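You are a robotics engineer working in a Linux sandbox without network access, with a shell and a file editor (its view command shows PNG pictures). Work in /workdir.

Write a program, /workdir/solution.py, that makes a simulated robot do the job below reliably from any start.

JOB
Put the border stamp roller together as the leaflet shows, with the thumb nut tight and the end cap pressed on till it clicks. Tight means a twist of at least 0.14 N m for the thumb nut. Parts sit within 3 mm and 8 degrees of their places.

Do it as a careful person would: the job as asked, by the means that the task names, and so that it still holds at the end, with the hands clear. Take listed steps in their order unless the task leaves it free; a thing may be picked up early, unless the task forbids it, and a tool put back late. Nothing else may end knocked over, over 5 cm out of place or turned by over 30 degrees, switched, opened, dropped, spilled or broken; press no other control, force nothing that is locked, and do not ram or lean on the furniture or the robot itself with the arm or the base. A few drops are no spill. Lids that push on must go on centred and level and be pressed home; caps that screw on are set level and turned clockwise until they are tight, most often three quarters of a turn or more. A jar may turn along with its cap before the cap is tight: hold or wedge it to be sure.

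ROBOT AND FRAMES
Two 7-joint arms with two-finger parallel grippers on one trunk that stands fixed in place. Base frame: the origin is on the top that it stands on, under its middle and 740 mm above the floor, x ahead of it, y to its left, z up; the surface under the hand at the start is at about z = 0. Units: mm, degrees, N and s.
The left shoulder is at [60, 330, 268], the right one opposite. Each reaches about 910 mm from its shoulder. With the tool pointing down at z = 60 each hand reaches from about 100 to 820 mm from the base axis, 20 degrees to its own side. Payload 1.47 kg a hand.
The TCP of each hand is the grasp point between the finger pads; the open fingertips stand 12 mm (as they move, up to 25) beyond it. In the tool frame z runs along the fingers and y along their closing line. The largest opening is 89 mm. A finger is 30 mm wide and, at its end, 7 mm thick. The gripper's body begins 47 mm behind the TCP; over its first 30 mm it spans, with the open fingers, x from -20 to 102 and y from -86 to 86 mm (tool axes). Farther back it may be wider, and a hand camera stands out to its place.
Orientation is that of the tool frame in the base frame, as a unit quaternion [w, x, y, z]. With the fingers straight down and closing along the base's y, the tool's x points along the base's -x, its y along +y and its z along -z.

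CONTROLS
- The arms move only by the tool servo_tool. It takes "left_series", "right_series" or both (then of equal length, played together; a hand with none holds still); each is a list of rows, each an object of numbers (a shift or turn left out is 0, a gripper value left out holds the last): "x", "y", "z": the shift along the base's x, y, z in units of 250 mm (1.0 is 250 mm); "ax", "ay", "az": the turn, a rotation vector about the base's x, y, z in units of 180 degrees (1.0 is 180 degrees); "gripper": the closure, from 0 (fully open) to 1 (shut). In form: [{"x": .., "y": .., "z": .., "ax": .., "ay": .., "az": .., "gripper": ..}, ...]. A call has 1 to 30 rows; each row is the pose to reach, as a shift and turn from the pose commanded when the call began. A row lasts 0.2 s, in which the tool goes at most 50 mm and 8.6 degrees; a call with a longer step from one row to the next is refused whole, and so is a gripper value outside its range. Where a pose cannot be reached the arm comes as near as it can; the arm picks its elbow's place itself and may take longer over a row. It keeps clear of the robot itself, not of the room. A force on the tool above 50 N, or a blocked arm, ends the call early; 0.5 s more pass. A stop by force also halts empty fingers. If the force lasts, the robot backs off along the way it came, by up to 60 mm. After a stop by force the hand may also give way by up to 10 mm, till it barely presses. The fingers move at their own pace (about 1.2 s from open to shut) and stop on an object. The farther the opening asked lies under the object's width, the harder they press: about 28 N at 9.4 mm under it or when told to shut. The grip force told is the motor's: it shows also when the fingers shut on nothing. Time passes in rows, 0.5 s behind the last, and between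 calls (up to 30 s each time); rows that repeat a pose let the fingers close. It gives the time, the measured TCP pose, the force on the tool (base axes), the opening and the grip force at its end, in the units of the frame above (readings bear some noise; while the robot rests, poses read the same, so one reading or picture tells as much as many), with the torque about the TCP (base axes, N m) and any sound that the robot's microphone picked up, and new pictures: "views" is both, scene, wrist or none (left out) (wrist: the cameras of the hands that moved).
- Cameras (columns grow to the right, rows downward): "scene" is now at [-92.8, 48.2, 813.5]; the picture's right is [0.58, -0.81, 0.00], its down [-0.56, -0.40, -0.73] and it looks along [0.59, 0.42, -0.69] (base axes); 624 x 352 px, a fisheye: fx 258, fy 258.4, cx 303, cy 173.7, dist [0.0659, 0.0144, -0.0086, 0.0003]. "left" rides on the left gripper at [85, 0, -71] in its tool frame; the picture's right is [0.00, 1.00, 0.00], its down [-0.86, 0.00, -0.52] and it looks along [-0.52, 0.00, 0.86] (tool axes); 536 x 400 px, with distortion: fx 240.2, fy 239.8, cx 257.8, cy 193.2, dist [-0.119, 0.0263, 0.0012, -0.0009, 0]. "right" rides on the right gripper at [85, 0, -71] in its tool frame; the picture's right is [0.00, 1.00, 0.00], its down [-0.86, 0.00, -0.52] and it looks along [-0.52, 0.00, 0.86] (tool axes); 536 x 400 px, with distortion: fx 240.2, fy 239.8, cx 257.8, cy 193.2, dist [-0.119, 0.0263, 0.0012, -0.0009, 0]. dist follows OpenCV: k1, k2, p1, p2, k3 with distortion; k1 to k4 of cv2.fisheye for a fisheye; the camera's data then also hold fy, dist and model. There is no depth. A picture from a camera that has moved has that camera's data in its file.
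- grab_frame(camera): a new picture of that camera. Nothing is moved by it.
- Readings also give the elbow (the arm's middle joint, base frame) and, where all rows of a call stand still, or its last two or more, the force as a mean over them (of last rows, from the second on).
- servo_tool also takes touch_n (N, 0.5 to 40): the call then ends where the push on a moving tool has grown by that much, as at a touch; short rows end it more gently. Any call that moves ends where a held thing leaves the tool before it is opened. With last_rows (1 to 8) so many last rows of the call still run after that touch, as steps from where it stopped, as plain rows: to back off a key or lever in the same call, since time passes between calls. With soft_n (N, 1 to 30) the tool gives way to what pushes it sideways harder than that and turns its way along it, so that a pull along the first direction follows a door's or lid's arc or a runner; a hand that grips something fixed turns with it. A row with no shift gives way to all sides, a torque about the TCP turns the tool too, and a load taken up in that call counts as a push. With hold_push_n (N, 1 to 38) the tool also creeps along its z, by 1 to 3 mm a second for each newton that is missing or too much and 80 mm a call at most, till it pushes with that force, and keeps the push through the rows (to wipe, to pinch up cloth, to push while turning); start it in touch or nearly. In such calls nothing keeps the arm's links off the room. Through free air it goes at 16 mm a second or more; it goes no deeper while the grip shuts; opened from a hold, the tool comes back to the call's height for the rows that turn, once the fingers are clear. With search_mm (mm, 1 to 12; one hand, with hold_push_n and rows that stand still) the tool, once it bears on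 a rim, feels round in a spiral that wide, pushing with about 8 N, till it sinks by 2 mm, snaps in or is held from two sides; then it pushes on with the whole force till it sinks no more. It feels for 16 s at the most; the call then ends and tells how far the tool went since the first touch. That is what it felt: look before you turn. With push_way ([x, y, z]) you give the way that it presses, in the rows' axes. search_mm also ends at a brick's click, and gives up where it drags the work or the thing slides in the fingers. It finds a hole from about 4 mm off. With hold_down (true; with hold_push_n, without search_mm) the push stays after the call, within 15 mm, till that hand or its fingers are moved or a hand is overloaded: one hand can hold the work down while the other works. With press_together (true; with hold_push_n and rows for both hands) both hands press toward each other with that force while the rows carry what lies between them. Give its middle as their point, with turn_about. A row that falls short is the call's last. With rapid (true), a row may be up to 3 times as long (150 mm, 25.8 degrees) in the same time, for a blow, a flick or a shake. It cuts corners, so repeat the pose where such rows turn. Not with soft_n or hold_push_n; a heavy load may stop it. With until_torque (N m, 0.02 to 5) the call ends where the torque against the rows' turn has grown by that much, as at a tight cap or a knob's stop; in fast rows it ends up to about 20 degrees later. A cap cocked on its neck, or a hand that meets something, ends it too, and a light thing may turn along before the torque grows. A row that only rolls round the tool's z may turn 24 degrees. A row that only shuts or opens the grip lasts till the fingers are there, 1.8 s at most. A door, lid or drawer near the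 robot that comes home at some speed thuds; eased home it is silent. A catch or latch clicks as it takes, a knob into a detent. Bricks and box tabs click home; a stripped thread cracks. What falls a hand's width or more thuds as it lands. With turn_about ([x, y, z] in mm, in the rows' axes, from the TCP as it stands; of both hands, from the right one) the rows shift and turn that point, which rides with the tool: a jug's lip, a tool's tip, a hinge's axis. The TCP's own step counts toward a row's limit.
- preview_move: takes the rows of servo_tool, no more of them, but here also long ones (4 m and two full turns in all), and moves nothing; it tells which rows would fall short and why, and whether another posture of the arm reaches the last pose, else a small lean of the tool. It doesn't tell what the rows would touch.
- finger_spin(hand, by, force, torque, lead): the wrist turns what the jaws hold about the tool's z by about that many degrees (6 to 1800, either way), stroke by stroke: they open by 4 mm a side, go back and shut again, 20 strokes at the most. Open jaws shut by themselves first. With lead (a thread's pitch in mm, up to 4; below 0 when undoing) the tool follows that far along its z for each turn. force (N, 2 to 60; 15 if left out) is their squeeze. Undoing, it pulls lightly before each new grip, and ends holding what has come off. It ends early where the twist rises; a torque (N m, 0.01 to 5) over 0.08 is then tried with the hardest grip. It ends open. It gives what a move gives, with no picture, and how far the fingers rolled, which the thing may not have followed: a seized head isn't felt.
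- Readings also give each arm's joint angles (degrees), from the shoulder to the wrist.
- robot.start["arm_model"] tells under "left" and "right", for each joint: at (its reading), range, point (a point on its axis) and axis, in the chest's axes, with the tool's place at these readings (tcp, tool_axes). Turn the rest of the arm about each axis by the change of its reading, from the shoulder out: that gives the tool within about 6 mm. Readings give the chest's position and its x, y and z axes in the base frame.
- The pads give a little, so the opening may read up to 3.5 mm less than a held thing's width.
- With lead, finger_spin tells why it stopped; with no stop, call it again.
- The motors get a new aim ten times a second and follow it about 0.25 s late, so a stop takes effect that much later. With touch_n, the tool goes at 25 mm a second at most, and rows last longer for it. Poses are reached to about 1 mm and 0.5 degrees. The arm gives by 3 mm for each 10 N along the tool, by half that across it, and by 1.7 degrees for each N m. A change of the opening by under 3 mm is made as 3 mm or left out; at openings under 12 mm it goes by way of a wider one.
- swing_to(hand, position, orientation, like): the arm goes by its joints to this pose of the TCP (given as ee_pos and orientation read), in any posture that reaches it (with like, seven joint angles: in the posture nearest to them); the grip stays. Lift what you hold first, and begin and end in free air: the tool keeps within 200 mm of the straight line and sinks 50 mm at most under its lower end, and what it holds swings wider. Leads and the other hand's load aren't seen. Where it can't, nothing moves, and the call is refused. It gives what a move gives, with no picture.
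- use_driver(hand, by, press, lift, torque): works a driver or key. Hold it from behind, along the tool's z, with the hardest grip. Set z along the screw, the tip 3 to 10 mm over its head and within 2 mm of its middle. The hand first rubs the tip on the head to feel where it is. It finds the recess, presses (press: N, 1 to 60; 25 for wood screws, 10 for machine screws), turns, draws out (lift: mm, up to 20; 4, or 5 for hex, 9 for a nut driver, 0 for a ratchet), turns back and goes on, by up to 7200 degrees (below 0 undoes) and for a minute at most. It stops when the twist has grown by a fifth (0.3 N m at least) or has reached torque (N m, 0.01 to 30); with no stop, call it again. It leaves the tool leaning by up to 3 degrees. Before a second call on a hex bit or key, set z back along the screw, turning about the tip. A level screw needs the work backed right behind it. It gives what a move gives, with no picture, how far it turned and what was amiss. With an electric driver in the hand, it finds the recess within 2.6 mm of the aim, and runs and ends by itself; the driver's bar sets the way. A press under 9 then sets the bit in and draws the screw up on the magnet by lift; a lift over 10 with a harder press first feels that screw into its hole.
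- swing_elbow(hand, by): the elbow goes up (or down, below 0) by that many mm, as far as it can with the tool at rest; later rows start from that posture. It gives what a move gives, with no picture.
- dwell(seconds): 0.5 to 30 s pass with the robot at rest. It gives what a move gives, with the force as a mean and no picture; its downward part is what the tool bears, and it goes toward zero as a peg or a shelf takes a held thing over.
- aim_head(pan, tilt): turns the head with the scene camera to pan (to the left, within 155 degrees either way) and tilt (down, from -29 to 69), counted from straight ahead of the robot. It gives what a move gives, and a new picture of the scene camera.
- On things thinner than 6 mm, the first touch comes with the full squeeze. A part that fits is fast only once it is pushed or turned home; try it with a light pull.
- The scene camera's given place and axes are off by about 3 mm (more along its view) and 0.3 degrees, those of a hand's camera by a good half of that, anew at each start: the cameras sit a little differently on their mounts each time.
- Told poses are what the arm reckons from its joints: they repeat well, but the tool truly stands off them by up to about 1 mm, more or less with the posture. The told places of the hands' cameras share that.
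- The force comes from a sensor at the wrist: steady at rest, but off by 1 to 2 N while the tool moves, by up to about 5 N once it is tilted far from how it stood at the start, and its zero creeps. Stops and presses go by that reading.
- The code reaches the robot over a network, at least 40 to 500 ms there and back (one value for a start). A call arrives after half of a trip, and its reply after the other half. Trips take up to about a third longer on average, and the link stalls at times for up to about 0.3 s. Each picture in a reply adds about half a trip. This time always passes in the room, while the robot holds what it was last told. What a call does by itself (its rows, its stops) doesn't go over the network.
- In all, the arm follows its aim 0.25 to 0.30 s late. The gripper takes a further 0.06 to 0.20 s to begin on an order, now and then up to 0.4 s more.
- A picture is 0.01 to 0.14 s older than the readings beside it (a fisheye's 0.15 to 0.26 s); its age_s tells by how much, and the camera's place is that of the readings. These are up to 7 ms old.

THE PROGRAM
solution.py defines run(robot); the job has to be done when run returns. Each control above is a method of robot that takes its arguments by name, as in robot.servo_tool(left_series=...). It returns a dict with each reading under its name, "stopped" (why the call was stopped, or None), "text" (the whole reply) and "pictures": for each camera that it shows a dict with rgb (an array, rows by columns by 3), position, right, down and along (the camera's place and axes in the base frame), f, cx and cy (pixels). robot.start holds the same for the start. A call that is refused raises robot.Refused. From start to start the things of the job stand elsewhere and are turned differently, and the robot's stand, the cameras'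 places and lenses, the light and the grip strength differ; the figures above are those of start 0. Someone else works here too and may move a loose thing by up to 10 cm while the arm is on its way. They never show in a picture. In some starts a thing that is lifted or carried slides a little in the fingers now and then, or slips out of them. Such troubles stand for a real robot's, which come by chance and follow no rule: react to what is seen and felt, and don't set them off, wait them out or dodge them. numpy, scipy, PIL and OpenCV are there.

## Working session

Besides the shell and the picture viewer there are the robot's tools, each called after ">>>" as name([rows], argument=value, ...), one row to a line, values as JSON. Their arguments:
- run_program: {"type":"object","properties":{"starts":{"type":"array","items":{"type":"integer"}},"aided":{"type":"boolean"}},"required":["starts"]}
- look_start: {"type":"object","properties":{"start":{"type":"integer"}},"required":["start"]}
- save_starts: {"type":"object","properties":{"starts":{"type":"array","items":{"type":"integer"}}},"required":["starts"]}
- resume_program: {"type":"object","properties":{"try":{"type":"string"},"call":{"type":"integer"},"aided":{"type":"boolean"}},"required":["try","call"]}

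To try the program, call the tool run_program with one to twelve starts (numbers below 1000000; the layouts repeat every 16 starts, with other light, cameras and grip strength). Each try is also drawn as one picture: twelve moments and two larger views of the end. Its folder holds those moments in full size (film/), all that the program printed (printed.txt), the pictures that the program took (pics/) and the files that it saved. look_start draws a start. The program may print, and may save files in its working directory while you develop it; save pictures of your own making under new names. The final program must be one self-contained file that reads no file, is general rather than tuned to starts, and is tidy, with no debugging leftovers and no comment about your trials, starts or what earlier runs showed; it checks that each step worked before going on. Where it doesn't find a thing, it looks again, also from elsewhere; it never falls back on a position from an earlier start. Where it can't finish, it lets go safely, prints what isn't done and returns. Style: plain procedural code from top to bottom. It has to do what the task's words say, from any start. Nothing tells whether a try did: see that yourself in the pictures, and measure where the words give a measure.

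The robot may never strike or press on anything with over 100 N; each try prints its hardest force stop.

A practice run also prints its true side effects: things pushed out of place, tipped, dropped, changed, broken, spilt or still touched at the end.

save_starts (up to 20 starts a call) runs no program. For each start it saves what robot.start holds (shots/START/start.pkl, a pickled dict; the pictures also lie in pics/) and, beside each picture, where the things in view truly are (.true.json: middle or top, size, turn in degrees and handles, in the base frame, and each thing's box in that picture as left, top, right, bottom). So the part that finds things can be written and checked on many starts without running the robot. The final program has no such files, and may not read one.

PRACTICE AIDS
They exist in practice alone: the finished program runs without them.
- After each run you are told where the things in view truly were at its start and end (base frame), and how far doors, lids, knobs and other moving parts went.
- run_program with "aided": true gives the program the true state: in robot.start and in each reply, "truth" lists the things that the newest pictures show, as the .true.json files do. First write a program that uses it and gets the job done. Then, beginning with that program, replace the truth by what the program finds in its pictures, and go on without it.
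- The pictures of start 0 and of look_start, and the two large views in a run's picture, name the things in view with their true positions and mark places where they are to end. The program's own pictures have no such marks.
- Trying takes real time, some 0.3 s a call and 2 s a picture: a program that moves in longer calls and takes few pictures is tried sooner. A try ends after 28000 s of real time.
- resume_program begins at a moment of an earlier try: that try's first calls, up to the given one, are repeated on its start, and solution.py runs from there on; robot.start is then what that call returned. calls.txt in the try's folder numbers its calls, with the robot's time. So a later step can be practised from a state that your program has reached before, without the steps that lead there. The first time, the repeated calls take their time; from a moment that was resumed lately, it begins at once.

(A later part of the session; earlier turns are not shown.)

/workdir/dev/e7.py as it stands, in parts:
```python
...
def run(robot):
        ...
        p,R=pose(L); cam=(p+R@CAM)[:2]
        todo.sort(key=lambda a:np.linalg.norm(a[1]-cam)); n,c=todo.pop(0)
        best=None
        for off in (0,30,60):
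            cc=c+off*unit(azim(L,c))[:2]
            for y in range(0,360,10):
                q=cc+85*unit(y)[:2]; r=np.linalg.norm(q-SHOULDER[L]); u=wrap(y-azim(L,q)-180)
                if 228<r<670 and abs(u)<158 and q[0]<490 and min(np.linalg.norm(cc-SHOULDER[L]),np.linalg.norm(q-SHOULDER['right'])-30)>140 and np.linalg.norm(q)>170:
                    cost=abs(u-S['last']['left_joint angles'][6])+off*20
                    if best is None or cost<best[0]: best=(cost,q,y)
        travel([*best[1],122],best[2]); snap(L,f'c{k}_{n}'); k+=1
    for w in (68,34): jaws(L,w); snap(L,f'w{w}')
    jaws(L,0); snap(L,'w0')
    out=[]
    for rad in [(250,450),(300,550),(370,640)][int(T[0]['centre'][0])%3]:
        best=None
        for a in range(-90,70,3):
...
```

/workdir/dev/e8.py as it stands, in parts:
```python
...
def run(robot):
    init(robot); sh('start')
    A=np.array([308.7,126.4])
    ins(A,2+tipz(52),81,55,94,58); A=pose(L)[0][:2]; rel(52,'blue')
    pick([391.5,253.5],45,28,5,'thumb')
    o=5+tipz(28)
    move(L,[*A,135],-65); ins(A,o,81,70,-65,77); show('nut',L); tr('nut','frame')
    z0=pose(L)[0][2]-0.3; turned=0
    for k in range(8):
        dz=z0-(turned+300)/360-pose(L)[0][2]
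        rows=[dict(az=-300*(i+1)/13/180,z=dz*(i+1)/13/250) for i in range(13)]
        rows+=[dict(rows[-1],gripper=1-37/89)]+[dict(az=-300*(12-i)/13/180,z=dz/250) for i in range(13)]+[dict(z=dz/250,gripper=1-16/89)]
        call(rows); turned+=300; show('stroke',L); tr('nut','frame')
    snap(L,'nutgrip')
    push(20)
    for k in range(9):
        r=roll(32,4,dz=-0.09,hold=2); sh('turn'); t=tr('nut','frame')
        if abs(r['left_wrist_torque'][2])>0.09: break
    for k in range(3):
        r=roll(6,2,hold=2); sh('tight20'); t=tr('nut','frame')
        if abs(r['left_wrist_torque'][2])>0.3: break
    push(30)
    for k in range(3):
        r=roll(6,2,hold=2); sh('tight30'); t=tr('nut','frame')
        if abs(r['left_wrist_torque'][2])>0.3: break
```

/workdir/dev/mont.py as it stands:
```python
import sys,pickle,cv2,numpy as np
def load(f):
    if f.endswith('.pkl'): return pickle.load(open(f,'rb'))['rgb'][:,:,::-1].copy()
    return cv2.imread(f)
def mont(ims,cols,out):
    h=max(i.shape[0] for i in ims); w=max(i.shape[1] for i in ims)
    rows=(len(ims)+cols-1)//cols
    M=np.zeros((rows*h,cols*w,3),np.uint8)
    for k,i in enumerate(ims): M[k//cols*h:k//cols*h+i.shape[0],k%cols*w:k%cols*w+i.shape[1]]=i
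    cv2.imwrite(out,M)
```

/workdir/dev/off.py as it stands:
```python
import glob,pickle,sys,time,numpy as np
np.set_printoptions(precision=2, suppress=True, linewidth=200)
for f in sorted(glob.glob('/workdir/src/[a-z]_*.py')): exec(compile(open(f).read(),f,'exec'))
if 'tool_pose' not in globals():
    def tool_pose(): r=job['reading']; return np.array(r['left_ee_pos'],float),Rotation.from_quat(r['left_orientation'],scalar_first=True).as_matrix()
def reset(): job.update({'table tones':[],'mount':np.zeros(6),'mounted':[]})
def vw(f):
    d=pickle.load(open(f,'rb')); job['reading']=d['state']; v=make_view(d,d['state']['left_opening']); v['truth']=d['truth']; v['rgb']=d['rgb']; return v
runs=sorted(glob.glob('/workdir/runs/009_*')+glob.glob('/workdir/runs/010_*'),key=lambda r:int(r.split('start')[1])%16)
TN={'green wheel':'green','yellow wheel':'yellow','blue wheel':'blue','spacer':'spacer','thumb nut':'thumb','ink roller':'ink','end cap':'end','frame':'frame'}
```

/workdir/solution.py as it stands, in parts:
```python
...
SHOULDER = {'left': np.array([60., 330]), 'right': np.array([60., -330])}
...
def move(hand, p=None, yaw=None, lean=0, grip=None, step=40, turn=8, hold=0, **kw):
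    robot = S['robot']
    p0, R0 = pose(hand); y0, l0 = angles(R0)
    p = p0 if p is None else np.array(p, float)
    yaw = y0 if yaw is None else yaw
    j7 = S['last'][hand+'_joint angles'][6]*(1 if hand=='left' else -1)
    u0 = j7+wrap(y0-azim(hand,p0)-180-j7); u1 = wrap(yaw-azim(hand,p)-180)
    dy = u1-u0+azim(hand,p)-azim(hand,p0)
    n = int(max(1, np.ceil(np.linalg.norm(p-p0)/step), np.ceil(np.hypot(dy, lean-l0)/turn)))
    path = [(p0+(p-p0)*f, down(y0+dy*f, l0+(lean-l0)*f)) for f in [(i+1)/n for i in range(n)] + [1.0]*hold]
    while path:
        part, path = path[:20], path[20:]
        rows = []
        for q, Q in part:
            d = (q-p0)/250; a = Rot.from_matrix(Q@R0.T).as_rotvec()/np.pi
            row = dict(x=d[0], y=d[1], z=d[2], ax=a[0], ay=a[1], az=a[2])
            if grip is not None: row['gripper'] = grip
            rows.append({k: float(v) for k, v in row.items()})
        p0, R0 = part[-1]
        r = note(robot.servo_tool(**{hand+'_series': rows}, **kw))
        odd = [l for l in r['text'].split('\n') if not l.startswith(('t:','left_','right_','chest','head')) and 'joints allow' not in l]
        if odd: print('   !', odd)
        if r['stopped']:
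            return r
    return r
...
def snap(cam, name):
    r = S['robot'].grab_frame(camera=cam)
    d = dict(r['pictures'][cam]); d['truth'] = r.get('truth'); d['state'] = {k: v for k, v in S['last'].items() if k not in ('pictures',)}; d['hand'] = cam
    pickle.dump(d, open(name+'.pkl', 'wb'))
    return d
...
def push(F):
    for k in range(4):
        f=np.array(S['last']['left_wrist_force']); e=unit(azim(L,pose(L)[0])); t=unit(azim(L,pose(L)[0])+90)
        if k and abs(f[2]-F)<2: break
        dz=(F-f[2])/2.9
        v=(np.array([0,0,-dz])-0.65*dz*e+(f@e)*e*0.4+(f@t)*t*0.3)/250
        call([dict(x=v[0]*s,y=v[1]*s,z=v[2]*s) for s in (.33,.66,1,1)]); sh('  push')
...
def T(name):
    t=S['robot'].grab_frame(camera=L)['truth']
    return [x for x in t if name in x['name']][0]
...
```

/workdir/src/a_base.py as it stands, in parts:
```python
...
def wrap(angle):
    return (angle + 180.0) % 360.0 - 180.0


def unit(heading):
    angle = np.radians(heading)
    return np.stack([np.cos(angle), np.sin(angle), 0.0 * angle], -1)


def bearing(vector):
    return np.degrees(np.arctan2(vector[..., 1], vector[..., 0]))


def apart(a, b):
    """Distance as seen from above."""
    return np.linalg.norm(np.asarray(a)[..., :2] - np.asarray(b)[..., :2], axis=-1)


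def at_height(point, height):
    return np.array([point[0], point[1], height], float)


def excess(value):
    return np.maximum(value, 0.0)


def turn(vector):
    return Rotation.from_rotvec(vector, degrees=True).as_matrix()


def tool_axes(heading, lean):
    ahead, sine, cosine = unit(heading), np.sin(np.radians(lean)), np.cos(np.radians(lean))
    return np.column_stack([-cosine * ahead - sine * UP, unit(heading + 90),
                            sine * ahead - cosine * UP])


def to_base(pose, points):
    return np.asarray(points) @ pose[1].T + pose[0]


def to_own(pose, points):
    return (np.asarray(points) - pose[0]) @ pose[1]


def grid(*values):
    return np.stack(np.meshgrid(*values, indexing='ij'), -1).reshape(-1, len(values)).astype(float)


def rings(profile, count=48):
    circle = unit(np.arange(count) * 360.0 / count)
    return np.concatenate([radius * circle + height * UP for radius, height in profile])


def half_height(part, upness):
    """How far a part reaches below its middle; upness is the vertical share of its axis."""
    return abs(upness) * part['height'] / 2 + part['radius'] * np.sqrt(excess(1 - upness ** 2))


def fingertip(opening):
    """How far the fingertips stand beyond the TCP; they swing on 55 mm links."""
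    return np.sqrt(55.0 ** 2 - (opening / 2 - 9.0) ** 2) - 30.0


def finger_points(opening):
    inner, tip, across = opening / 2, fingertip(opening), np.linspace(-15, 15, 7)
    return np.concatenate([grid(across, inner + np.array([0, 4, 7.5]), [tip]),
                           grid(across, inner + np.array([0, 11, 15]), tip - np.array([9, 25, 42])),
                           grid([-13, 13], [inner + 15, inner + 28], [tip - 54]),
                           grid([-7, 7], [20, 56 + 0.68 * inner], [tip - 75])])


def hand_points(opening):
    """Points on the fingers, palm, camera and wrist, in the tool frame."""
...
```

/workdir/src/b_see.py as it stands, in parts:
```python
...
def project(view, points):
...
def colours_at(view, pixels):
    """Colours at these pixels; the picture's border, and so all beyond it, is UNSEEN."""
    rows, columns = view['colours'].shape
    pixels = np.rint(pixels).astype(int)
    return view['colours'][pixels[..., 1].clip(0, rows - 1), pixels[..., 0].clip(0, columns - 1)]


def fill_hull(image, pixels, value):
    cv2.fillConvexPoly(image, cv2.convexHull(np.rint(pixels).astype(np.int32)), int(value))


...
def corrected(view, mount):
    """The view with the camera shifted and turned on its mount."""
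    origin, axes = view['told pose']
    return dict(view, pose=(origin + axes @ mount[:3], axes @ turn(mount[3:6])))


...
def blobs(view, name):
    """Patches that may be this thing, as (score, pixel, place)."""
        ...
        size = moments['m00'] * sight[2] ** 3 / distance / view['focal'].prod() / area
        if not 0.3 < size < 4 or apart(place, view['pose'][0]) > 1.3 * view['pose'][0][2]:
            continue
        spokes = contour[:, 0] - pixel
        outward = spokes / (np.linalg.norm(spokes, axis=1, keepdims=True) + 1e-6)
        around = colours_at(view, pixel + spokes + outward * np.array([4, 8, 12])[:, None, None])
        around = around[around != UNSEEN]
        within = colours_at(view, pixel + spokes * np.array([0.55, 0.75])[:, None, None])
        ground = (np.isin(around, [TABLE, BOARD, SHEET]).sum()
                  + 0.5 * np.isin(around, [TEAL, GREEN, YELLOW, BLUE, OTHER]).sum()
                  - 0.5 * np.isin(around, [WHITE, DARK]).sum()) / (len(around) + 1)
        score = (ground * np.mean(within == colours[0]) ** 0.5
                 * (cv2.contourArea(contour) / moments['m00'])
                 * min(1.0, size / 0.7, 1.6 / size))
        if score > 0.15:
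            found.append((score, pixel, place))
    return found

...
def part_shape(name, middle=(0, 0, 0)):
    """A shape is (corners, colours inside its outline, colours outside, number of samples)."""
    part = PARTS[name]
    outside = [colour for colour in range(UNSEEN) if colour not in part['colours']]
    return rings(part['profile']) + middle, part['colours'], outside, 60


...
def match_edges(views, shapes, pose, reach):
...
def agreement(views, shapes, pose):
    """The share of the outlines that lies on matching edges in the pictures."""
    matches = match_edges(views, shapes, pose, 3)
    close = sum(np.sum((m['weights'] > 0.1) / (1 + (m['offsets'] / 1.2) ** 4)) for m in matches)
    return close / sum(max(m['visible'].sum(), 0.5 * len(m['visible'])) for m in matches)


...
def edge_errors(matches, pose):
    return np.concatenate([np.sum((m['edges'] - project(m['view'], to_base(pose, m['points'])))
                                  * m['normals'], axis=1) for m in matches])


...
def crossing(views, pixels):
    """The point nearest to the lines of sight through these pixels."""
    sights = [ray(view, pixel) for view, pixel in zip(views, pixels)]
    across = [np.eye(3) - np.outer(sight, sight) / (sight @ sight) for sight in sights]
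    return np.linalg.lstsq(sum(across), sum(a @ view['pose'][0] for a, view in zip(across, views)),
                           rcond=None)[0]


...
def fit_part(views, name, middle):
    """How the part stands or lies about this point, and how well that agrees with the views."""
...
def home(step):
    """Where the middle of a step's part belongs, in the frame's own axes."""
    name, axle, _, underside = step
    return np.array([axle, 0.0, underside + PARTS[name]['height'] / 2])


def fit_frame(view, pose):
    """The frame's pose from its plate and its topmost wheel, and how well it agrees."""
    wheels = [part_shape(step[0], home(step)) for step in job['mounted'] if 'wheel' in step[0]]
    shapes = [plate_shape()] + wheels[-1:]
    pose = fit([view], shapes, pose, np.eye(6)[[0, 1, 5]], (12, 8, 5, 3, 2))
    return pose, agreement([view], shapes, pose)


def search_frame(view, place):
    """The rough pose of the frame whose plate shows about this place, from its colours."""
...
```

```bash
cd /workdir/dev; python3 - <<'E'
s=open('../src/b_see.py').read()
s=s.replace("""        ground = (np.isin(around, [TABLE, BOARD, SHEET]).sum()
""","""        ground = (np.isin(around, [TABLE, BOARD, SHEET] + [RED] * ('wheel' in name)).sum()
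""")
open('../src/b_see.py','w').write(s)
E
cat > t2.py <<'E'
exec(open('/workdir/dev/off.py').read())
for r in runs:
    reset(); n=int(r.split('start')[1])%16; t0=time.time()
    fs=sorted(glob.glob(r+'/c[0-9]*.pkl')); vs=[vw(f) for f in fs]; o=[]
    for f,v in zip(fs,vs):
        k=f.split('_')[-1][:-4]; name=[a for a,b in TN.items() if b==k][0]
        t=min([t for t in v['truth'] if k in t['name']],key=lambda t:apart(t['centre'],v['pose'][0])); c=np.array(t['centre'])
        b=min(blobs(v,name),key=lambda b:apart(b[2],c),default=None)
        if b is None: o.append(k+' NOBLOB'); continue
        if k=='frame':
            t1=time.time(); p,q=fit_frame(v,search_frame(v,b[2])); o.append('fra %.2f %s %.1f (%.1fs)'%(q,(p[0]-c-89*unit(t['yaw']))[:2].round(1),wrap(bearing(p[1][:,0])-180-t['yaw']),time.time()-t1)); continue
        oth=[(abs(apart(w['pose'][0],c)-90),w,bb) for w in vs if apart(w['pose'][0],v['pose'][0])>50 for bb in blobs(w,name) if apart(bb[2],c)<14]
        if not oth: continue
        _,w,bb=min(oth,key=lambda a:a[0]); p,q=fit_part([v,w],name,crossing([v,w],[b[1],bb[1]]))
        o.append('%s %.2f %s t%.0f'%(k[:3],q,(p[0]-c).round(1),np.degrees(np.arccos(p[1][2,2].clip(-1,1)))))
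    print(n,' | '.join(o),'%.1f'%(time.time()-t0))
E
python3 t2.py
```

```text
0 end 1.00 [0.7 0.1 0. ] t0 | spa 0.98 [0.4 0.4 0. ] t0 | spa 0.94 [0.4 0.1 0. ] t0 | gre 0.94 [-0.2 -0.6  0. ] t0 | thu 0.88 [ 0.1  0.  -0.5] t0 | yel 0.86 [0.1 0.3 0. ] t0 | fra 0.89 [-0.1  0.5] 0.3 (0.1s) | blu 0.96 [ 0.7 -0.4  0. ] t0 0.8
1 gre 0.97 [ 0.2 -1.5  0. ] t0 | thu 0.85 [-0.3 -1.8 -0.5] t0 | blu 0.98 [-0.5 -2.2  0. ] t0 | fra 0.82 [-1.7 -2. ] -0.4 (0.1s) | yel 0.74 [-1.1 -2.4  0. ] t0 | spa 0.22 [ 66.4 -11.9  88.6] t90 | spa 0.55 [-1.5 -2.2  0. ] t0 | ink 0.97 [-1.6 -1.5  0. ] t0 | end 0.91 [-1.6 -1.7  0. ] t0 1.1
2 fra 0.89 [ 1.6 -1.5] -0.1 (0.1s) | gre 0.85 [ 0.  -2.2  0. ] t0 | spa 0.95 [ 1.3 -2.5  3.9] t0 | thu 0.82 [ 2.1 -1.  -0.5] t0 | yel 0.80 [ 2.6 -0.9  0. ] t0 | blu 0.98 [ 1.8 -0.8  0. ] t0 | ink 0.96 [ 2.2 -1.2  0. ] t0 | end 0.95 [ 0.4 -2.6  0. ] t0 0.9
3 thu 0.74 [ 1.   0.2 -0.5] t0 | end 0.87 [1.7 0.  0. ] t0 | spa 0.70 [ 1.4 -0.3  0. ] t0 | fra 0.90 [-0.4 -1.1] 0.1 (0.1s) | gre 0.90 [ 0.8 -0.7  0. ] t0 | yel 0.82 [0.8 0.  0. ] t0 | ink 1.00 [1.3 1.  0. ] t0 1.1
4 thu 0.62 [ 3.7  2.1 -1.1] t20 | spa 0.81 [1.9 1.3 0. ] t0 | gre 0.98 [1.8 2.1 0. ] t0 | spa 0.89 [2.3 2.5 0. ] t0 | yel 1.00 [1.5 1.9 0. ] t0 | ink 1.00 [1.5 1.8 0. ] t0 | end 0.98 [2.2 1.3 0. ] t0 | fra 0.89 [0.5 1.7] -0.0 (0.1s) 0.9
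5 spa 0.75 [-1.1 -1.1  2.2] t132 | thu 0.85 [ 0.7 -1.9 -0.5] t0 | end 0.81 [ 0.1 -2.2  0. ] t0 | gre 0.63 [ 0.6 -0.6  0. ] t0 | spa 0.78 [ 1.1 -0.7  0. ] t0 | ink 0.85 [ 0.5 -2.2  0. ] t0 | fra 0.84 [ 0.5 -0.9] -0.3 (0.1s) | blu 0.84 [ 1.7 -1.   0. ] t0 | yel 0.90 [ 0.1 -0.7  0. ] t0 1.6
6 spa 0.97 [-1.7  0.7  0. ] t0 | yel 0.94 [-2.5  0.   0. ] t0 | blu 0.94 [-1.5  0.7 -4.4] t0 | ink 1.00 [-1.2  1.5  0. ] t0 | thu 0.65 [-0.4  2.4 -4.5] t86 | spa 0.97 [-0.6  1.   0. ] t0 | fra 0.66 [0.4 2.3] -0.3 (0.1s) | gre 0.97 [-0.7  1.5 -4.9] t0 0.6
7 spa 0.88 [-1.7  1.9  0. ] t0 | end 1.00 [-1.5  1.   0. ] t0 | blu 0.95 [-2.1  1.5  0. ] t0 | ink 0.99 [-1.5  1.7  0. ] t0 | gre 0.74 [0.9 2.4 0. ] t0 | fra 0.81 [ 2.5 -1.4] -0.5 (0.1s) | thu 0.87 [ 1.9  0.7 -0.5] t0 | yel 0.63 [2.4 0.6 0. ] t0 1.1
8 end 1.00 [ 1.9 -0.6  0. ] t0 | thu 0.81 [ 1.9 -0.8 -0.5] t0 | spa 1.00 [ 2.1 -1.3  5.5] t0 | fra 0.84 [ 1.9 -1.9] 0.2 (0.1s) | yel 0.98 [ 1.8 -1.5  0. ] t0 | blu 0.97 [ 2.7 -1.8  0. ] t0 | ink 1.00 [ 1.6 -1.6  0. ] t0 | gre 0.95 [2.7 0.4 0. ] t0 0.6
9 yel 0.97 [ 0.6 -2.1  0. ] t0 | blu 0.92 [ 0.7 -3.1  0. ] t0 | spacer NOBLOB | end 0.98 [ 0.2 -2.5  0. ] t0 | spa 0.96 [ 0.6 -3.   0. ] t0 | thu 0.84 [ 0.8 -2.4 -0.5] t0 | ink 0.97 [-0.8 -2.3  0. ] t0 | gre 0.96 [-0.5 -2.6  0. ] t0 | fra 0.90 [-0.7 -1.3] 0.1 (0.1s) 0.6
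10 blu 0.95 [0.3 0.8 0. ] t0 | fra 0.88 [0.1 1.8] -0.3 (0.1s) | thu 0.75 [ 0.3  1.7 -0.5] t0 | gre 0.95 [0.4 1.8 0. ] t0 | end 0.98 [0.5 1.6 0. ] t0 | spa 0.62 [0.3 1.1 0. ] t0 | ink 0.98 [0.3 0.9 0. ] t0 | spa 0.79 [1.2 1.4 4.8] t48 0.9
11 fra 0.88 [-0.9  0.3] -0.1 (0.1s) | yel 0.52 [-1.1  0.5  0. ] t0 | end 1.00 [-1.1  0.3  0. ] t0 | gre 0.98 [-0.9  0.3  0. ] t0 | ink 0.98 [-1.3 -0.3  0. ] t0 | blu 0.98 [-0.9 -0.2  0. ] t0 | thu 0.80 [-0.8 -0.2 -0.5] t0 | spa 0.98 [-1.  -0.1  0. ] t0 0.7
12 spa 0.82 [ 0.8 -0.8  0. ] t0 | thu 0.85 [ 1.3 -0.7 -0.5] t0 | gre 0.99 [ 1.4 -0.5  0. ] t0 | ink 0.97 [ 1.2 -0.3  0. ] t0 | yel 0.85 [1.6 0.3 0. ] t0 | fra 0.88 [ 0.7 -0.2] -0.2 (0.1s) | spa 0.87 [ 1.4 -0.5  0. ] t0 | blu 0.97 [ 1.  -0.1  0. ] t0 1.0
13 thu 0.81 [ 0.1  0.8 -0.5] t0 | spa 0.90 [-0.8  1.1  0. ] t0 | end 0.99 [-1.8  0.4  0. ] t0 | fra 0.90 [-2.  -0.3] 0.0 (0.1s) | blu 0.90 [-2.   0.2  0. ] t0 | yel 0.84 [-1.9  0.1  0. ] t0 | gre 0.95 [-1.1  0.4  0. ] t0 | spa 0.88 [-1.1  1.7  0. ] t0 1.0
14 thu 0.85 [-0.9  0.5 -0.5] t0 | spa 0.82 [-1.3  0.8  0. ] t0 | ink 1.00 [-1.5 -0.1  0. ] t0 | blu 0.98 [-1.8  0.5  0. ] t0 | gre 0.98 [-1.3 -0.1  0. ] t0 | fra 0.79 [-2.5 -0.2] 0.3 (0.1s) | end 0.99 [-1.2 -0.3  0. ] t0 | spa 0.74 [-1.2 -0.   9.2] t13 0.9
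15 fra 0.84 [-0.4 -1.4] -0.4 (0.1s) | yel 0.95 [ 0.2 -0.7  0. ] t0 | end 0.93 [ 0.1 -0.8  0. ] t0 | spa 0.92 [ 0.1 -0.4  0. ] t0 | ink 1.00 [-0.4 -0.5  0.4] t90 | spa 0.75 [-1.2  0.2  0.4] t48 | blu 0.95 [-0.4 -1.   0. ] t0 | gre 0.97 [-0.4 -1.3  0. ] t0 0.7
```

```bash
cd /workdir/src; cat > c_map.py <<'E'


# ---------------------------------------------------------------- what stands where

def cells(points):
    index = np.rint((np.asarray(points)[..., :2] - MAP_CORNER) / CELL).astype(int)
    return index[..., 0].clip(0, MAP_SHAPE[0] - 1), index[..., 1].clip(0, MAP_SHAPE[1] - 1)


def patch(place, reach):
    """The square of the map about a place, and the table points of its cells."""
    place = np.asarray(place[:2])
    (left, low), (right, high) = cells(place - reach), cells(place + reach)
    window = np.s_[left:right + 1, low:high + 1]
    flat = np.dstack(np.mgrid[window]) * CELL + MAP_CORNER
    return window, np.dstack([flat, np.zeros(flat.shape[:2])])


def stamp(heights, place, radius, height):
    window, points = patch(place, radius)
    heights[window] = np.maximum(heights[window], height * (apart(points, place) <= radius))


def vacate(place, radius):
    """Note that the thing which stood here has been taken up."""
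    window, points = patch(place, radius)
    job['ground'][window][apart(points, place) <= radius] = 0


def remember(view):
    """Enter the free table and the things that a view shows."""
    origin = view['pose'][0]
    window, points = patch(origin, 1.25 * origin[2])
    tall = np.where(np.isin(np.arange(len(TALL)), [TABLE, BOARD, SHEET]), TALL, 255)
    job['ground'][window] = np.minimum(job['ground'][window],
                                       tall[colours_at(view, project(view, points))])
    for name, sightings in job['sightings'].items():
        for score, _, place in blobs(view, name):
            if -20 < place[0] < 680 and apart(place, SHOULDER) < 850:
                sightings.append((score - np.linalg.norm(place - origin) / 2500, place))


def forget(name, place):
    job['sightings'][name] = [sighting for sighting in job['sightings'][name]
                              if apart(sighting[1], place) > (70 if name == 'frame' else 24)]


def likeliest(name):
    """The best place to look for a thing; places where it was sought in vain count less."""
    ranked = [(score - 0.15 * sum(apart(place, miss) < 25 for miss in job['misses'][name]), place)
              for score, place in job['sightings'][name]]
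    return max(ranked, key=lambda entry: entry[0], default=(-9.0, None))


def stamp_frame(heights):
    frame = job['frame']
    posts = [(0, 5, AXLE_TIP + 3), (INNER_AXLE, 4, AXLE_TIP + 3)]
    posts += [(x, 12, 49) for x in np.arange(BRACKET + 6, HANDLE_END - 5, 6)]
    posts += [(axle, PARTS[name]['radius'], underside + PARTS[name]['height'])
              for name, axle, _, underside in job['mounted']]
    for x, radius, height in posts:
        stamp(heights, to_base(frame, [x, 0, 0]), radius, height)


def obstacles():
    """A cautious map of heights. Wide unknown areas rise as steeply as the leaflets do."""
    ground = job['ground']
    unknown = cv2.distanceTransform((ground == 255).astype(np.uint8), cv2.DIST_L2, 3) * CELL
    wide = cv2.distanceTransform((unknown < 45).astype(np.uint8), cv2.DIST_L2, 3) * CELL < 66
    heights = np.maximum(36.0 * (ground > 0), wide * np.minimum(2.1 * unknown, 235.0))
    for place, radius, _ in COLUMNS:
        window, points = patch(place, radius + 70)
        heights[window] = np.minimum(heights[window], 36.0)
    score, roller = likeliest('ink roller')
    if score > 0.4:
        stamp(heights, roller, 22, 72)
    if job['frame'] is not None:
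        stamp_frame(heights)
    elif likeliest('frame')[0] > 0.3:
        stamp(heights, likeliest('frame')[1], 70, AXLE_TIP + 3)
    return heights


def obstacles_near(view, name, pose):
    """The map of heights with the surroundings of a part taken from a close view of it."""
    part, heights = PARTS[name], obstacles()
    colours = view['colours'].copy()
    body = rings([(part['radius'] + 2.5, end * (part['height'] / 2 + 2)) for end in (-1, 1)])
    fill_hull(colours, project(view, to_base(pose, body)), TABLE)
    tall = dict(view, colours=ndimage.grey_opening(TALL[colours], size=(3, 3)))
    window, points = patch(pose[0], 70)
    underside = excess(pose[0][2] - half_height(part, pose[1][2, 2]))
    seen = colours_at(tall, project(view, points + min(underside, 10) * UP))
    keep = (seen == 255) | ((heights[window] > 36) & (seen > 0))
    heights[window] = np.where(keep, heights[window], seen)
    if job['frame'] is not None:
        stamp_frame(heights)
    return heights


def widened(heights, margin):
    size = 2 * int(margin / CELL) + 1
    return cv2.dilate(heights, cv2.getStructuringElement(cv2.MORPH_ELLIPSE, (size, size)))


def depth_in(heights, points):
    """How far the deepest of these points lies under the map; below 0 if all are clear."""
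    return np.max(heights[cells(points)] - points[..., 2], axis=-1)


def twist_of(position, heading):
    """The angle of the wrist's last joint with the fingers down."""
    return wrap(heading - bearing(position - SHOULDER) - 180)


def strain(position, heading, lean):
    """About how many mm a hand pose lies outside what the arm does with ease."""
    axes = tool_axes(heading, lean)
    wrist = position - 247 * axes[:, 2]
    outward, twist = unit(bearing(wrist - SHOULDER)), twist_of(wrist, heading)
    offset = outward - axes[:, 2] * (outward @ axes[:, 2])
    span = wrist - 76 * offset / np.linalg.norm(offset) - SHOULDER
    cost = (excess(152 - span @ outward) + excess(np.linalg.norm(span) - 622)
            + 300 * excess(axes[:, 2] @ outward - span @ outward / 1400)
            + 3 * excess(abs(twist) + abs(lean * np.sin(np.radians(twist))) - 158))
    bulges = to_base((position, axes), [(92, 0, -80), (-45, 0, -100), (0, 66, -60), (0, -66, -60)])
    for place, radius, _ in COLUMNS:
        cost += excess(radius + 26 - apart(bulges, place).min())
    return cost
E
cat > d_move.py <<'E'


# ---------------------------------------------------------------- moving

def tool_pose(hand='left'):
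    w, x, y, z = job['reading'][hand + '_orientation']
    return (np.array(job['reading'][hand + '_ee_pos'], float),
            Rotation.from_quat([x, y, z, w]).as_matrix())


def hand():
    """The left hand's position, heading and lean."""
    position, axes = tool_pose()
    heading = bearing(axes[:, 1]) - 90
    return position, heading, np.degrees(np.arctan2(axes[:, 2] @ unit(heading), -axes[2, 2]))


def present_twist():
    position, heading, _ = hand()
    joint = job['reading']['left_joint angles'][6]
    return joint + wrap(twist_of(position, heading) - joint)


def row(shift=(0, 0, 0), rotation=(0, 0, 0), opening=None):
    values = np.append(np.divide(shift, 250), np.divide(rotation, 180))
    entries = dict(zip(('x', 'y', 'z', 'ax', 'ay', 'az'), map(float, values)))
    if opening is not None:
        entries['gripper'] = float(np.clip(1 - opening / FULL_OPENING, 0, 1))
    return entries


def servo(rows, **options):
    """Play rows on the left arm; tells whether they were stopped early."""
    reading = job['reading'] = job['robot'].servo_tool(left_series=rows, **options)
    job['sounds'] += [line for line in reading['text'].splitlines() if line.startswith('heard')]
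    held = job['held']
    if held and ('left the tool' in reading['text'] or reading['left_opening'] < held['width'] - 5):
        job['held'] = None
        raise RuntimeError(f"the {held['name']} slipped out of the fingers")
    return bool(reading['stopped'])


def follow(path, **options):
    """Go through hand poses, one a row; tells whether the hand touched something on the way."""
    poses = [tool_pose()] + [(stop[:3], tool_axes(*stop[3:])) for stop in path]
    for first in range(0, len(path), 21):
        origin, axes = poses[first]
        if servo([row(position - origin, Rotation.from_matrix(aim @ axes.T).as_rotvec(degrees=True))
                  for position, aim in poses[first + 1:first + 22]], **options):
            if not options:
                raise RuntimeError('the hand was stopped on its way')
            return True
    return False


def paced(path, step):
    """Pick from a fine path the poses that lie one row apart."""
    moves = np.diff(path, axis=0)
    clock = np.append(0, np.cumsum(np.maximum(np.linalg.norm(moves[:, :3], axis=1) / step,
                                              np.linalg.norm(moves[:, 3:], axis=1) / 7.8) + 1e-9))
    ticks = np.linspace(0, clock[-1], int(np.ceil(clock[-1])) + 1)[1:]
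    return np.column_stack([np.interp(ticks, clock, column) for column in path.T])


def glide(position, step=30.0, **options):
    """Go straight to a position, keeping the attitude that the last travel ended in."""
    origin, heading, lean = hand()
    attitude = [heading + wrap(job['attitude'][0] - heading), job['attitude'][1]]
    return follow(paced(np.array([[*origin, heading, lean], [*position, *attitude]]), step), **options)


def settle_at(position, tolerance=0.45):
    for _ in range(4):
        if apart(hand()[0], position) < tolerance and abs(hand()[0][2] - position[2]) < 1.2:
            return
        glide(position)


def rise(distance):
    glide(hand()[0] + distance * UP, 20)


def set_jaws(opening):
    servo([row(opening=opening)])


def kept_off(points, ends=()):
    """Points pushed out from the robot's columns, though no farther than the ends of a path."""
    points = np.array(points, float)
    for place, _, berth in COLUMNS:
        berth = min([berth] + [apart(end, place) for end in ends])
        distance = apart(points, place)[..., None] + 1e-6
        points[..., :2] += (points[..., :2] - place) * excess(berth / distance - 1)
    return points


def travel(position, heading, lean=0.0, opening=None, lowest=0.0):
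    """Go up, across and down to a hand pose, or to as near above it as the map allows."""
    if abs(job['reading']['left_joint angles'][2]) > 55 and hand()[0][2] > 100:
        job['reading'] = job['robot'].swing_elbow(hand='left', by=60)
    origin, old_heading, old_lean = hand()
    share = np.linspace(0, 1, 120)
    points = kept_off(origin + share[:, None] * (position - origin), (origin, position))
    sweep = np.unwrap(bearing(points - SHOULDER), period=360)
    headings = old_heading + sweep - sweep[0] + share * (twist_of(position, heading) - present_twist())
    path = np.column_stack([points, headings, old_lean + share * (lean - old_lean)])

    body = [hand_points(job['reading']['left_opening'])]
    body += [hand_points(opening)] if opening is not None else []
    body += [job['held']['body']] if job['held'] else []
    body, heights = np.concatenate(body), np.maximum(widened(obstacles(), 10), lowest)
    needed = [stop[2] + 8 + depth_in(heights, to_base((stop[:3], tool_axes(*stop[3:])), body))
              for stop in path]
    path[:, 2] = np.maximum(path[:, 2], max(needed))
    if path[0, 2] > origin[2] + 6:
        glide(path[0, :3])
    end = np.append(at_height(position, max(position[2], needed[-1])), path[-1, 3:])
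    path[0, :3] = hand()[0]
    rows = list(paced(path, 35 if job['held'] else 46))
    if end[2] < path[-1, 2] - 0.5:
        rows += [path[-1], *paced(np.array([path[-1], end]), 30)]
    if opening is not None and abs(opening - job['reading']['left_opening']) > 2:
        set_jaws(opening)
    try:
        follow(rows)
    finally:
        job['attitude'] = hand()[1:]
    turned = abs(wrap(job['attitude'][0] - heading)) + abs(job['attitude'][1] - lean)
    if np.linalg.norm(hand()[0] - end[:3]) > 6 or turned > 4:
        raise RuntimeError('the arm fell short of its aim')
    job['attitude'] = (heading, lean)


def park_right_arm():
    origin = tool_pose('right')[0]
    if origin[1] > RIGHT_REST[1]:
        sweep = bearing(RIGHT_REST - RIGHT_SHOULDER) - bearing(origin - RIGHT_SHOULDER)
        count = int(max(np.linalg.norm(RIGHT_REST - origin) / 46, abs(sweep) / 8)) + 1
        job['reading'] = job['robot'].servo_tool(right_series=[
            row(share * (RIGHT_REST - origin), share * sweep * UP)
            for share in np.linspace(0, 1, count + 1)[1:]])
E
cat > e_find.py <<'E'


# ---------------------------------------------------------------- finding things

def stances(place, aheads, height, twist):
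    """A heading near this wrist angle, and hand positions that far past a place, to look from."""
    heights, body, options = widened(obstacles(), 10), hand_points(FULL_OPENING), []
    for heading in np.arange(0, 360, 10) + hand()[1]:
        wanted = at_height(place, height) + np.outer(aheads, unit(heading))
        spots = kept_off(wanted)
        spots -= unit(bearing(spots - SHOULDER)) * excess(apart(spots, SHOULDER) - 690 + height / 4)[:, None]
        cost = 0.08 * abs(twist_of(spots[0], heading) - twist)
        for spot in spots:
            pose = (spot, tool_axes(heading, 0))
            forward, sideways, _ = to_own(pose, place)
            cost += (3 * strain(spot, heading, 0) + excess(depth_in(heights, to_base(pose, body)) + 8)
                     + 0.1 * abs(sideways) + excess(forward - max(aheads)) + excess(-25 - forward))
        cost += excess(np.ptp(aheads) - 10 - apart(spots[0], spots[-1]))
        options.append((cost, heading, spots))
    return min(options, key=lambda option: option[0])[1:]


def look_from(position, heading):
    travel(position, heading, opening=None if job['held'] else FULL_OPENING, lowest=75)
    view = take_view()
    if not job['held']:
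        remember(view)
    return view


def look_around(place):
    heading, spots = stances(place, [20], 240, present_twist())
    look_from(spots[0], heading)


def survey():
    """Look over the table from right to left as far as it goes; each time from other sides."""
    twist = (0, 70, -70)[job['surveys'] % 3]
    job['surveys'] += 1
    for x, y in [(270, 60), (230, -130), (420, -130), (430, 70), (420, 260), (410, 430),
                 (410, 630), (200, 640)]:
        spot = np.array([x, y, 260.0])
        if y < 300 or np.mean(job['ground'][patch((330, y + 90), 40)[0]] < 255) > 0.3:
            look_from(spot, bearing(spot - SHOULDER) + 180 + twist)


def whereabouts(name):
    """Where to look closely for a thing; a poor clue calls for a new look over the table."""
    if likeliest(name)[0] < 0.45 - 0.1 * job['searches'][name]:
        job['searches'][name] += 1
        survey()
    place = likeliest(name)[1]
    if place is None:
        raise RuntimeError(f'the {name} is not to be seen')
    return place


def missed(name, place):
    job['misses'][name].append(place)
    raise RuntimeError(f'the {name} is not plain to see where it was expected')


def next_twist(name):
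    """The wrist angle to look with: the present one, or a new one after a look in vain."""
    misses = len(job['misses'][name])
    return (80, -80, 0)[misses % 3] if misses else present_twist()


def find_part(name):
    """Measure a loose part from two close views; gives its pose and the views."""
    place, twist = whereabouts(name), next_twist(name)
    for _ in range(3):
        heading, spots = stances(place, [72, 0], LOOK_HEIGHT + excess(place[2] - 35), twist)
        forget(name, place)
        views = [look_from(spot, heading) for spot in spots]
        pairs = []
        for pair in itertools.product(*[blobs(view, name) for view in views]):
            middle = crossing(views, [blob[1] for blob in pair])
            mismatch = np.linalg.norm(project(views[0], middle) - pair[0][1])
            if mismatch < 8 and -15 < middle[2] < 110 and apart(middle, place) < 70:
                pairs.append((pair[0][0] + pair[1][0] - mismatch / 20 - apart(middle, place) / 60, middle))
        if not pairs:
            break
        middle = max(pairs, key=lambda entry: entry[0])[1]
        if apart(middle, place) < 12:
            pose, quality = fit_part(views, name, middle)
            if quality < 0.45:
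                break
            return pose, views
        place = middle
    missed(name, place)


def calibrate():
    """Find how the camera sits on the hand, from views of one wheel from opposite sides."""
    def awkwardness(wheel):
        score, place = likeliest(wheel)
        return 1e3 if place is None else abs(apart(place, SHOULDER) - 380) + excess(place[0] - 420) - 500 * score

    name = min((name for name in PARTS if 'wheel' in name), key=awkwardness)
    pose, views = find_part(name)
    if pose[1][2, 2] < 0.99:
        missed(name, pose[0])
    pose = (at_height(pose[0], 7.0 if pose[0][2] < 13 else 17.0), pose[1])
    side = 90 if present_twist() > 0 else -90
    for twist, height in [(side, 70), (-side, 70), (-side, LOOK_HEIGHT + 20)]:
        travel(kept_off(at_height(pose[0], height)), bearing(pose[0] - SHOULDER) + 180 + twist)
        views.append(take_view())
    shapes, matches = [part_shape(name)], []
    for view in views:
        seen = fit([view], shapes, pose, np.eye(6)[:2], (14, 8, 5, 3))
        if agreement([view], shapes, seen) < 0.3:
            missed(name, pose[0])
        matches += match_edges([view], shapes, seen, 3)

    def errors(values):
        moved = [dict(m, view=corrected(m['view'], values[:6]), points=m['points'] * [values[8], values[8], 1])
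                 for m in matches]
        misfit = edge_errors(moved, (pose[0] + [*values[6:8], 0], pose[1]))
        return np.append(misfit * np.concatenate([m['weights'] for m in matches]),
                         np.tile(values[:6] / [8, 8, 12, 0.8, 0.8, 0.8], 16))

    result = least_squares(errors, np.append(np.zeros(8), 1.0), loss='soft_l1', f_scale=0.4)
    if np.percentile(abs(result.fun), 85) > 1.0 or abs(result.x[:3]).max() > 9:
        missed(name, pose[0])
    job['mount'] = result.x[:6]


def find_frame():
    job['frame'] = None
    place = whereabouts('frame')
    heading, spots = stances(place, [25], LOOK_HEIGHT + 50, next_twist('frame'))
    view = look_from(spots[0], heading)
    for _, _, seen in sorted(blobs(view, 'frame'), key=lambda blob: -blob[0])[:2] + [(0, 0, place)]:
        pose, quality = fit_frame(view, search_frame(view, seen))
        if quality > 0.5:
            job['frame'] = pose
            job['sightings']['frame'] = [(1.0, to_base(pose, [50, 0, 8]))]
            return
    forget('frame', place)
    missed('frame', place)


def work_heading(axle):
    """The heading along the frame, either way, that suits the arm for work at an axle."""
    spot, along = to_base(job['frame'], [axle, 0, 100]), bearing(job['frame'][1][:, 0])
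    return min((along, along + 180),
               key=lambda heading: strain(spot, heading, 0) + 2 * (heading != along)
               + strain(kept_off(spot + 60 * unit(heading)), heading, 0))


def check_frame(axle):
    """Measure the frame anew from above an axle; gives the view."""
    for _ in range(2):
        if job['frame'] is None:
            find_frame()
        heading = work_heading(axle)
        ahead = 66 - axle if unit(heading) @ job['frame'][1][:, 0] > 0 else 35 + axle / 2
        spot = to_base(job['frame'], [axle, 0, LOOK_HEIGHT]) + ahead * unit(heading)
        travel(kept_off(spot), heading, opening=None if job['held'] else FULL_OPENING, lowest=75)
        view = take_view()
        pose, quality = fit_frame(view, job['frame'])
        job['frame'] = pose if quality > 0.4 else None
        if job['frame'] is not None:
            return view
    raise RuntimeError('the frame is not plain to see')
E
cat > f_grasp.py <<'E'


# ---------------------------------------------------------------- taking up and putting down

def grips(part, tilt, underside):
    """Ways to hold a part whose foot points that far from down toward the heading.

    Each is (cost, lean, lean at which to put it down, shift toward the heading, TCP height);
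    the plain grip of an upright part, fit for the axle, costs nothing.
    """
    tip, foot = fingertip(2 * part['radius']), tool_axes(0, tilt)[:, 2]
    middle = (underside + half_height(part, foot[2])) * UP
    band = middle - np.outer(np.arange(part['band'][0] + 0.25, part['band'][1], 0.5), foot)
    goals = [0.0] if part['sided'] else [0.0, 180.0]
    goals += [90.0, -90.0] if part['sided'] and abs(tilt) > 120 else []
    leans = (0, 12, -12, 22, -22, 32, -32, -45, -58)
    for lean, gap, shift in itertools.product(leans, {2.0, 7.0, 12.0, part['gap']}, range(-24, 25, 2)):
        axes = tool_axes(0, lean)
        position = np.array([shift, 0, underside + gap + 15 * abs(axes[2, 0])]) - tip * axes[:, 2]
        across, _, along = to_own((position, axes), band).T
        covered = 0.5 * np.sum((abs(across) < 13) & (along < tip) & (along > tip - 38))
        if covered < 3:
            continue
        goal = next((g for g in goals if LEAN_RANGE[0] <= lean + wrap(g - tilt) <= LEAN_RANGE[1]), tilt)
        put_lean = lean + wrap(goal - tilt)
        down = -tool_axes(0, put_lean)[2]
        fall = excess(tip * down[2] + 15 * abs(down[0]) + 1.5 - to_own((position, axes), middle) @ down
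                      - half_height(part, np.cos(np.radians(goal))))
        cost = (20 + 1.5 * fall + 5 * excess(7 - covered) + 0.3 * excess(25 - covered) + 0.1 * abs(shift)
                + 0.1 * (abs(lean) + abs(put_lean)) + 45 * (goal not in goals))
        plain = tilt == lean == shift == 0 and gap == part['gap']
        yield 0.0 if plain else cost, lean, put_lean, position[0], position[2]


def plan_grip(name, pose, view):
    """The best grip on a loose part that keeps the hand off its neighbours."""
    part, (middle, axes) = PARTS[name], pose
    heights = obstacles_near(view, name, pose)
    maps = [(heights, 8.0), (widened(heights, 2), 3.0), (widened(heights, 8), 0.8)]
    underside = excess(middle[2] - half_height(part, axes[2, 2]))
    tilt = np.degrees(np.arccos(axes[2, 2].clip(-1, 1)))
    if abs(axes[2, 2]) > 0.999:
        choices = [(round(tilt), np.arange(0, 360, 10) + hand()[1])]
    else:
        choices = [(tilt, [bearing(-axes[:, 2])]), (-tilt, [bearing(axes[:, 2])])]
    options = sorted(((grip, headings) for tilt, headings in choices
                      for grip in grips(part, tilt, underside)), key=lambda option: option[0][0])
    bodies = {room: hand_points(2 * part['radius'] + room) for room in (12, 6)}
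    twist, best = present_twist(), dict(cost=np.inf)
    for (base, lean, put_lean, shift, height), headings in options:
        for heading in headings if base < best['cost'] else ():
            position = at_height(middle, height) + shift * unit(heading)
            cost = base + 4 * strain(position, heading, lean)
            cost += 0.02 * abs(twist_of(position, heading) - twist)
            cost += sum(30 for place, tried, its_lean in job['tried grips'] if apart(place, middle) < 8
                        and abs(wrap(2 * (tried - heading))) < 50 and abs(its_lean - lean) < 5)
            for room, body in bodies.items() if cost < best['cost'] else ():
                points = to_base((position, tool_axes(heading, lean)), body)
                total = cost + (12 - room) + sum(weight * np.clip(depth_in(layer, points), 0, 12)
                                                 for layer, weight in maps)
                if total < best['cost']:
                    best = dict(cost=total, position=position, heading=heading, lean=lean,
                                put_lean=put_lean, room=room, plain=base == 0)
    return best


def close_on(name, width, pose, body):
    """Shut the jaws on a thing and note how it lies in the hand."""
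    set_jaws(width - 12)
    if not -3.6 < job['reading']['left_opening'] - width < 2.5:
        raise RuntimeError(f'the jaws did not close properly on the {name}')
    tool = tool_pose()
    job['held'] = dict(name=name, width=width, body=to_own(tool, to_base(pose, body)),
                       pose=(to_own(tool, pose[0]) * [1, 0, 1], tool[1].T @ pose[1]))


def held_pose():
    tool, (origin, axes) = tool_pose(), job['held']['pose']
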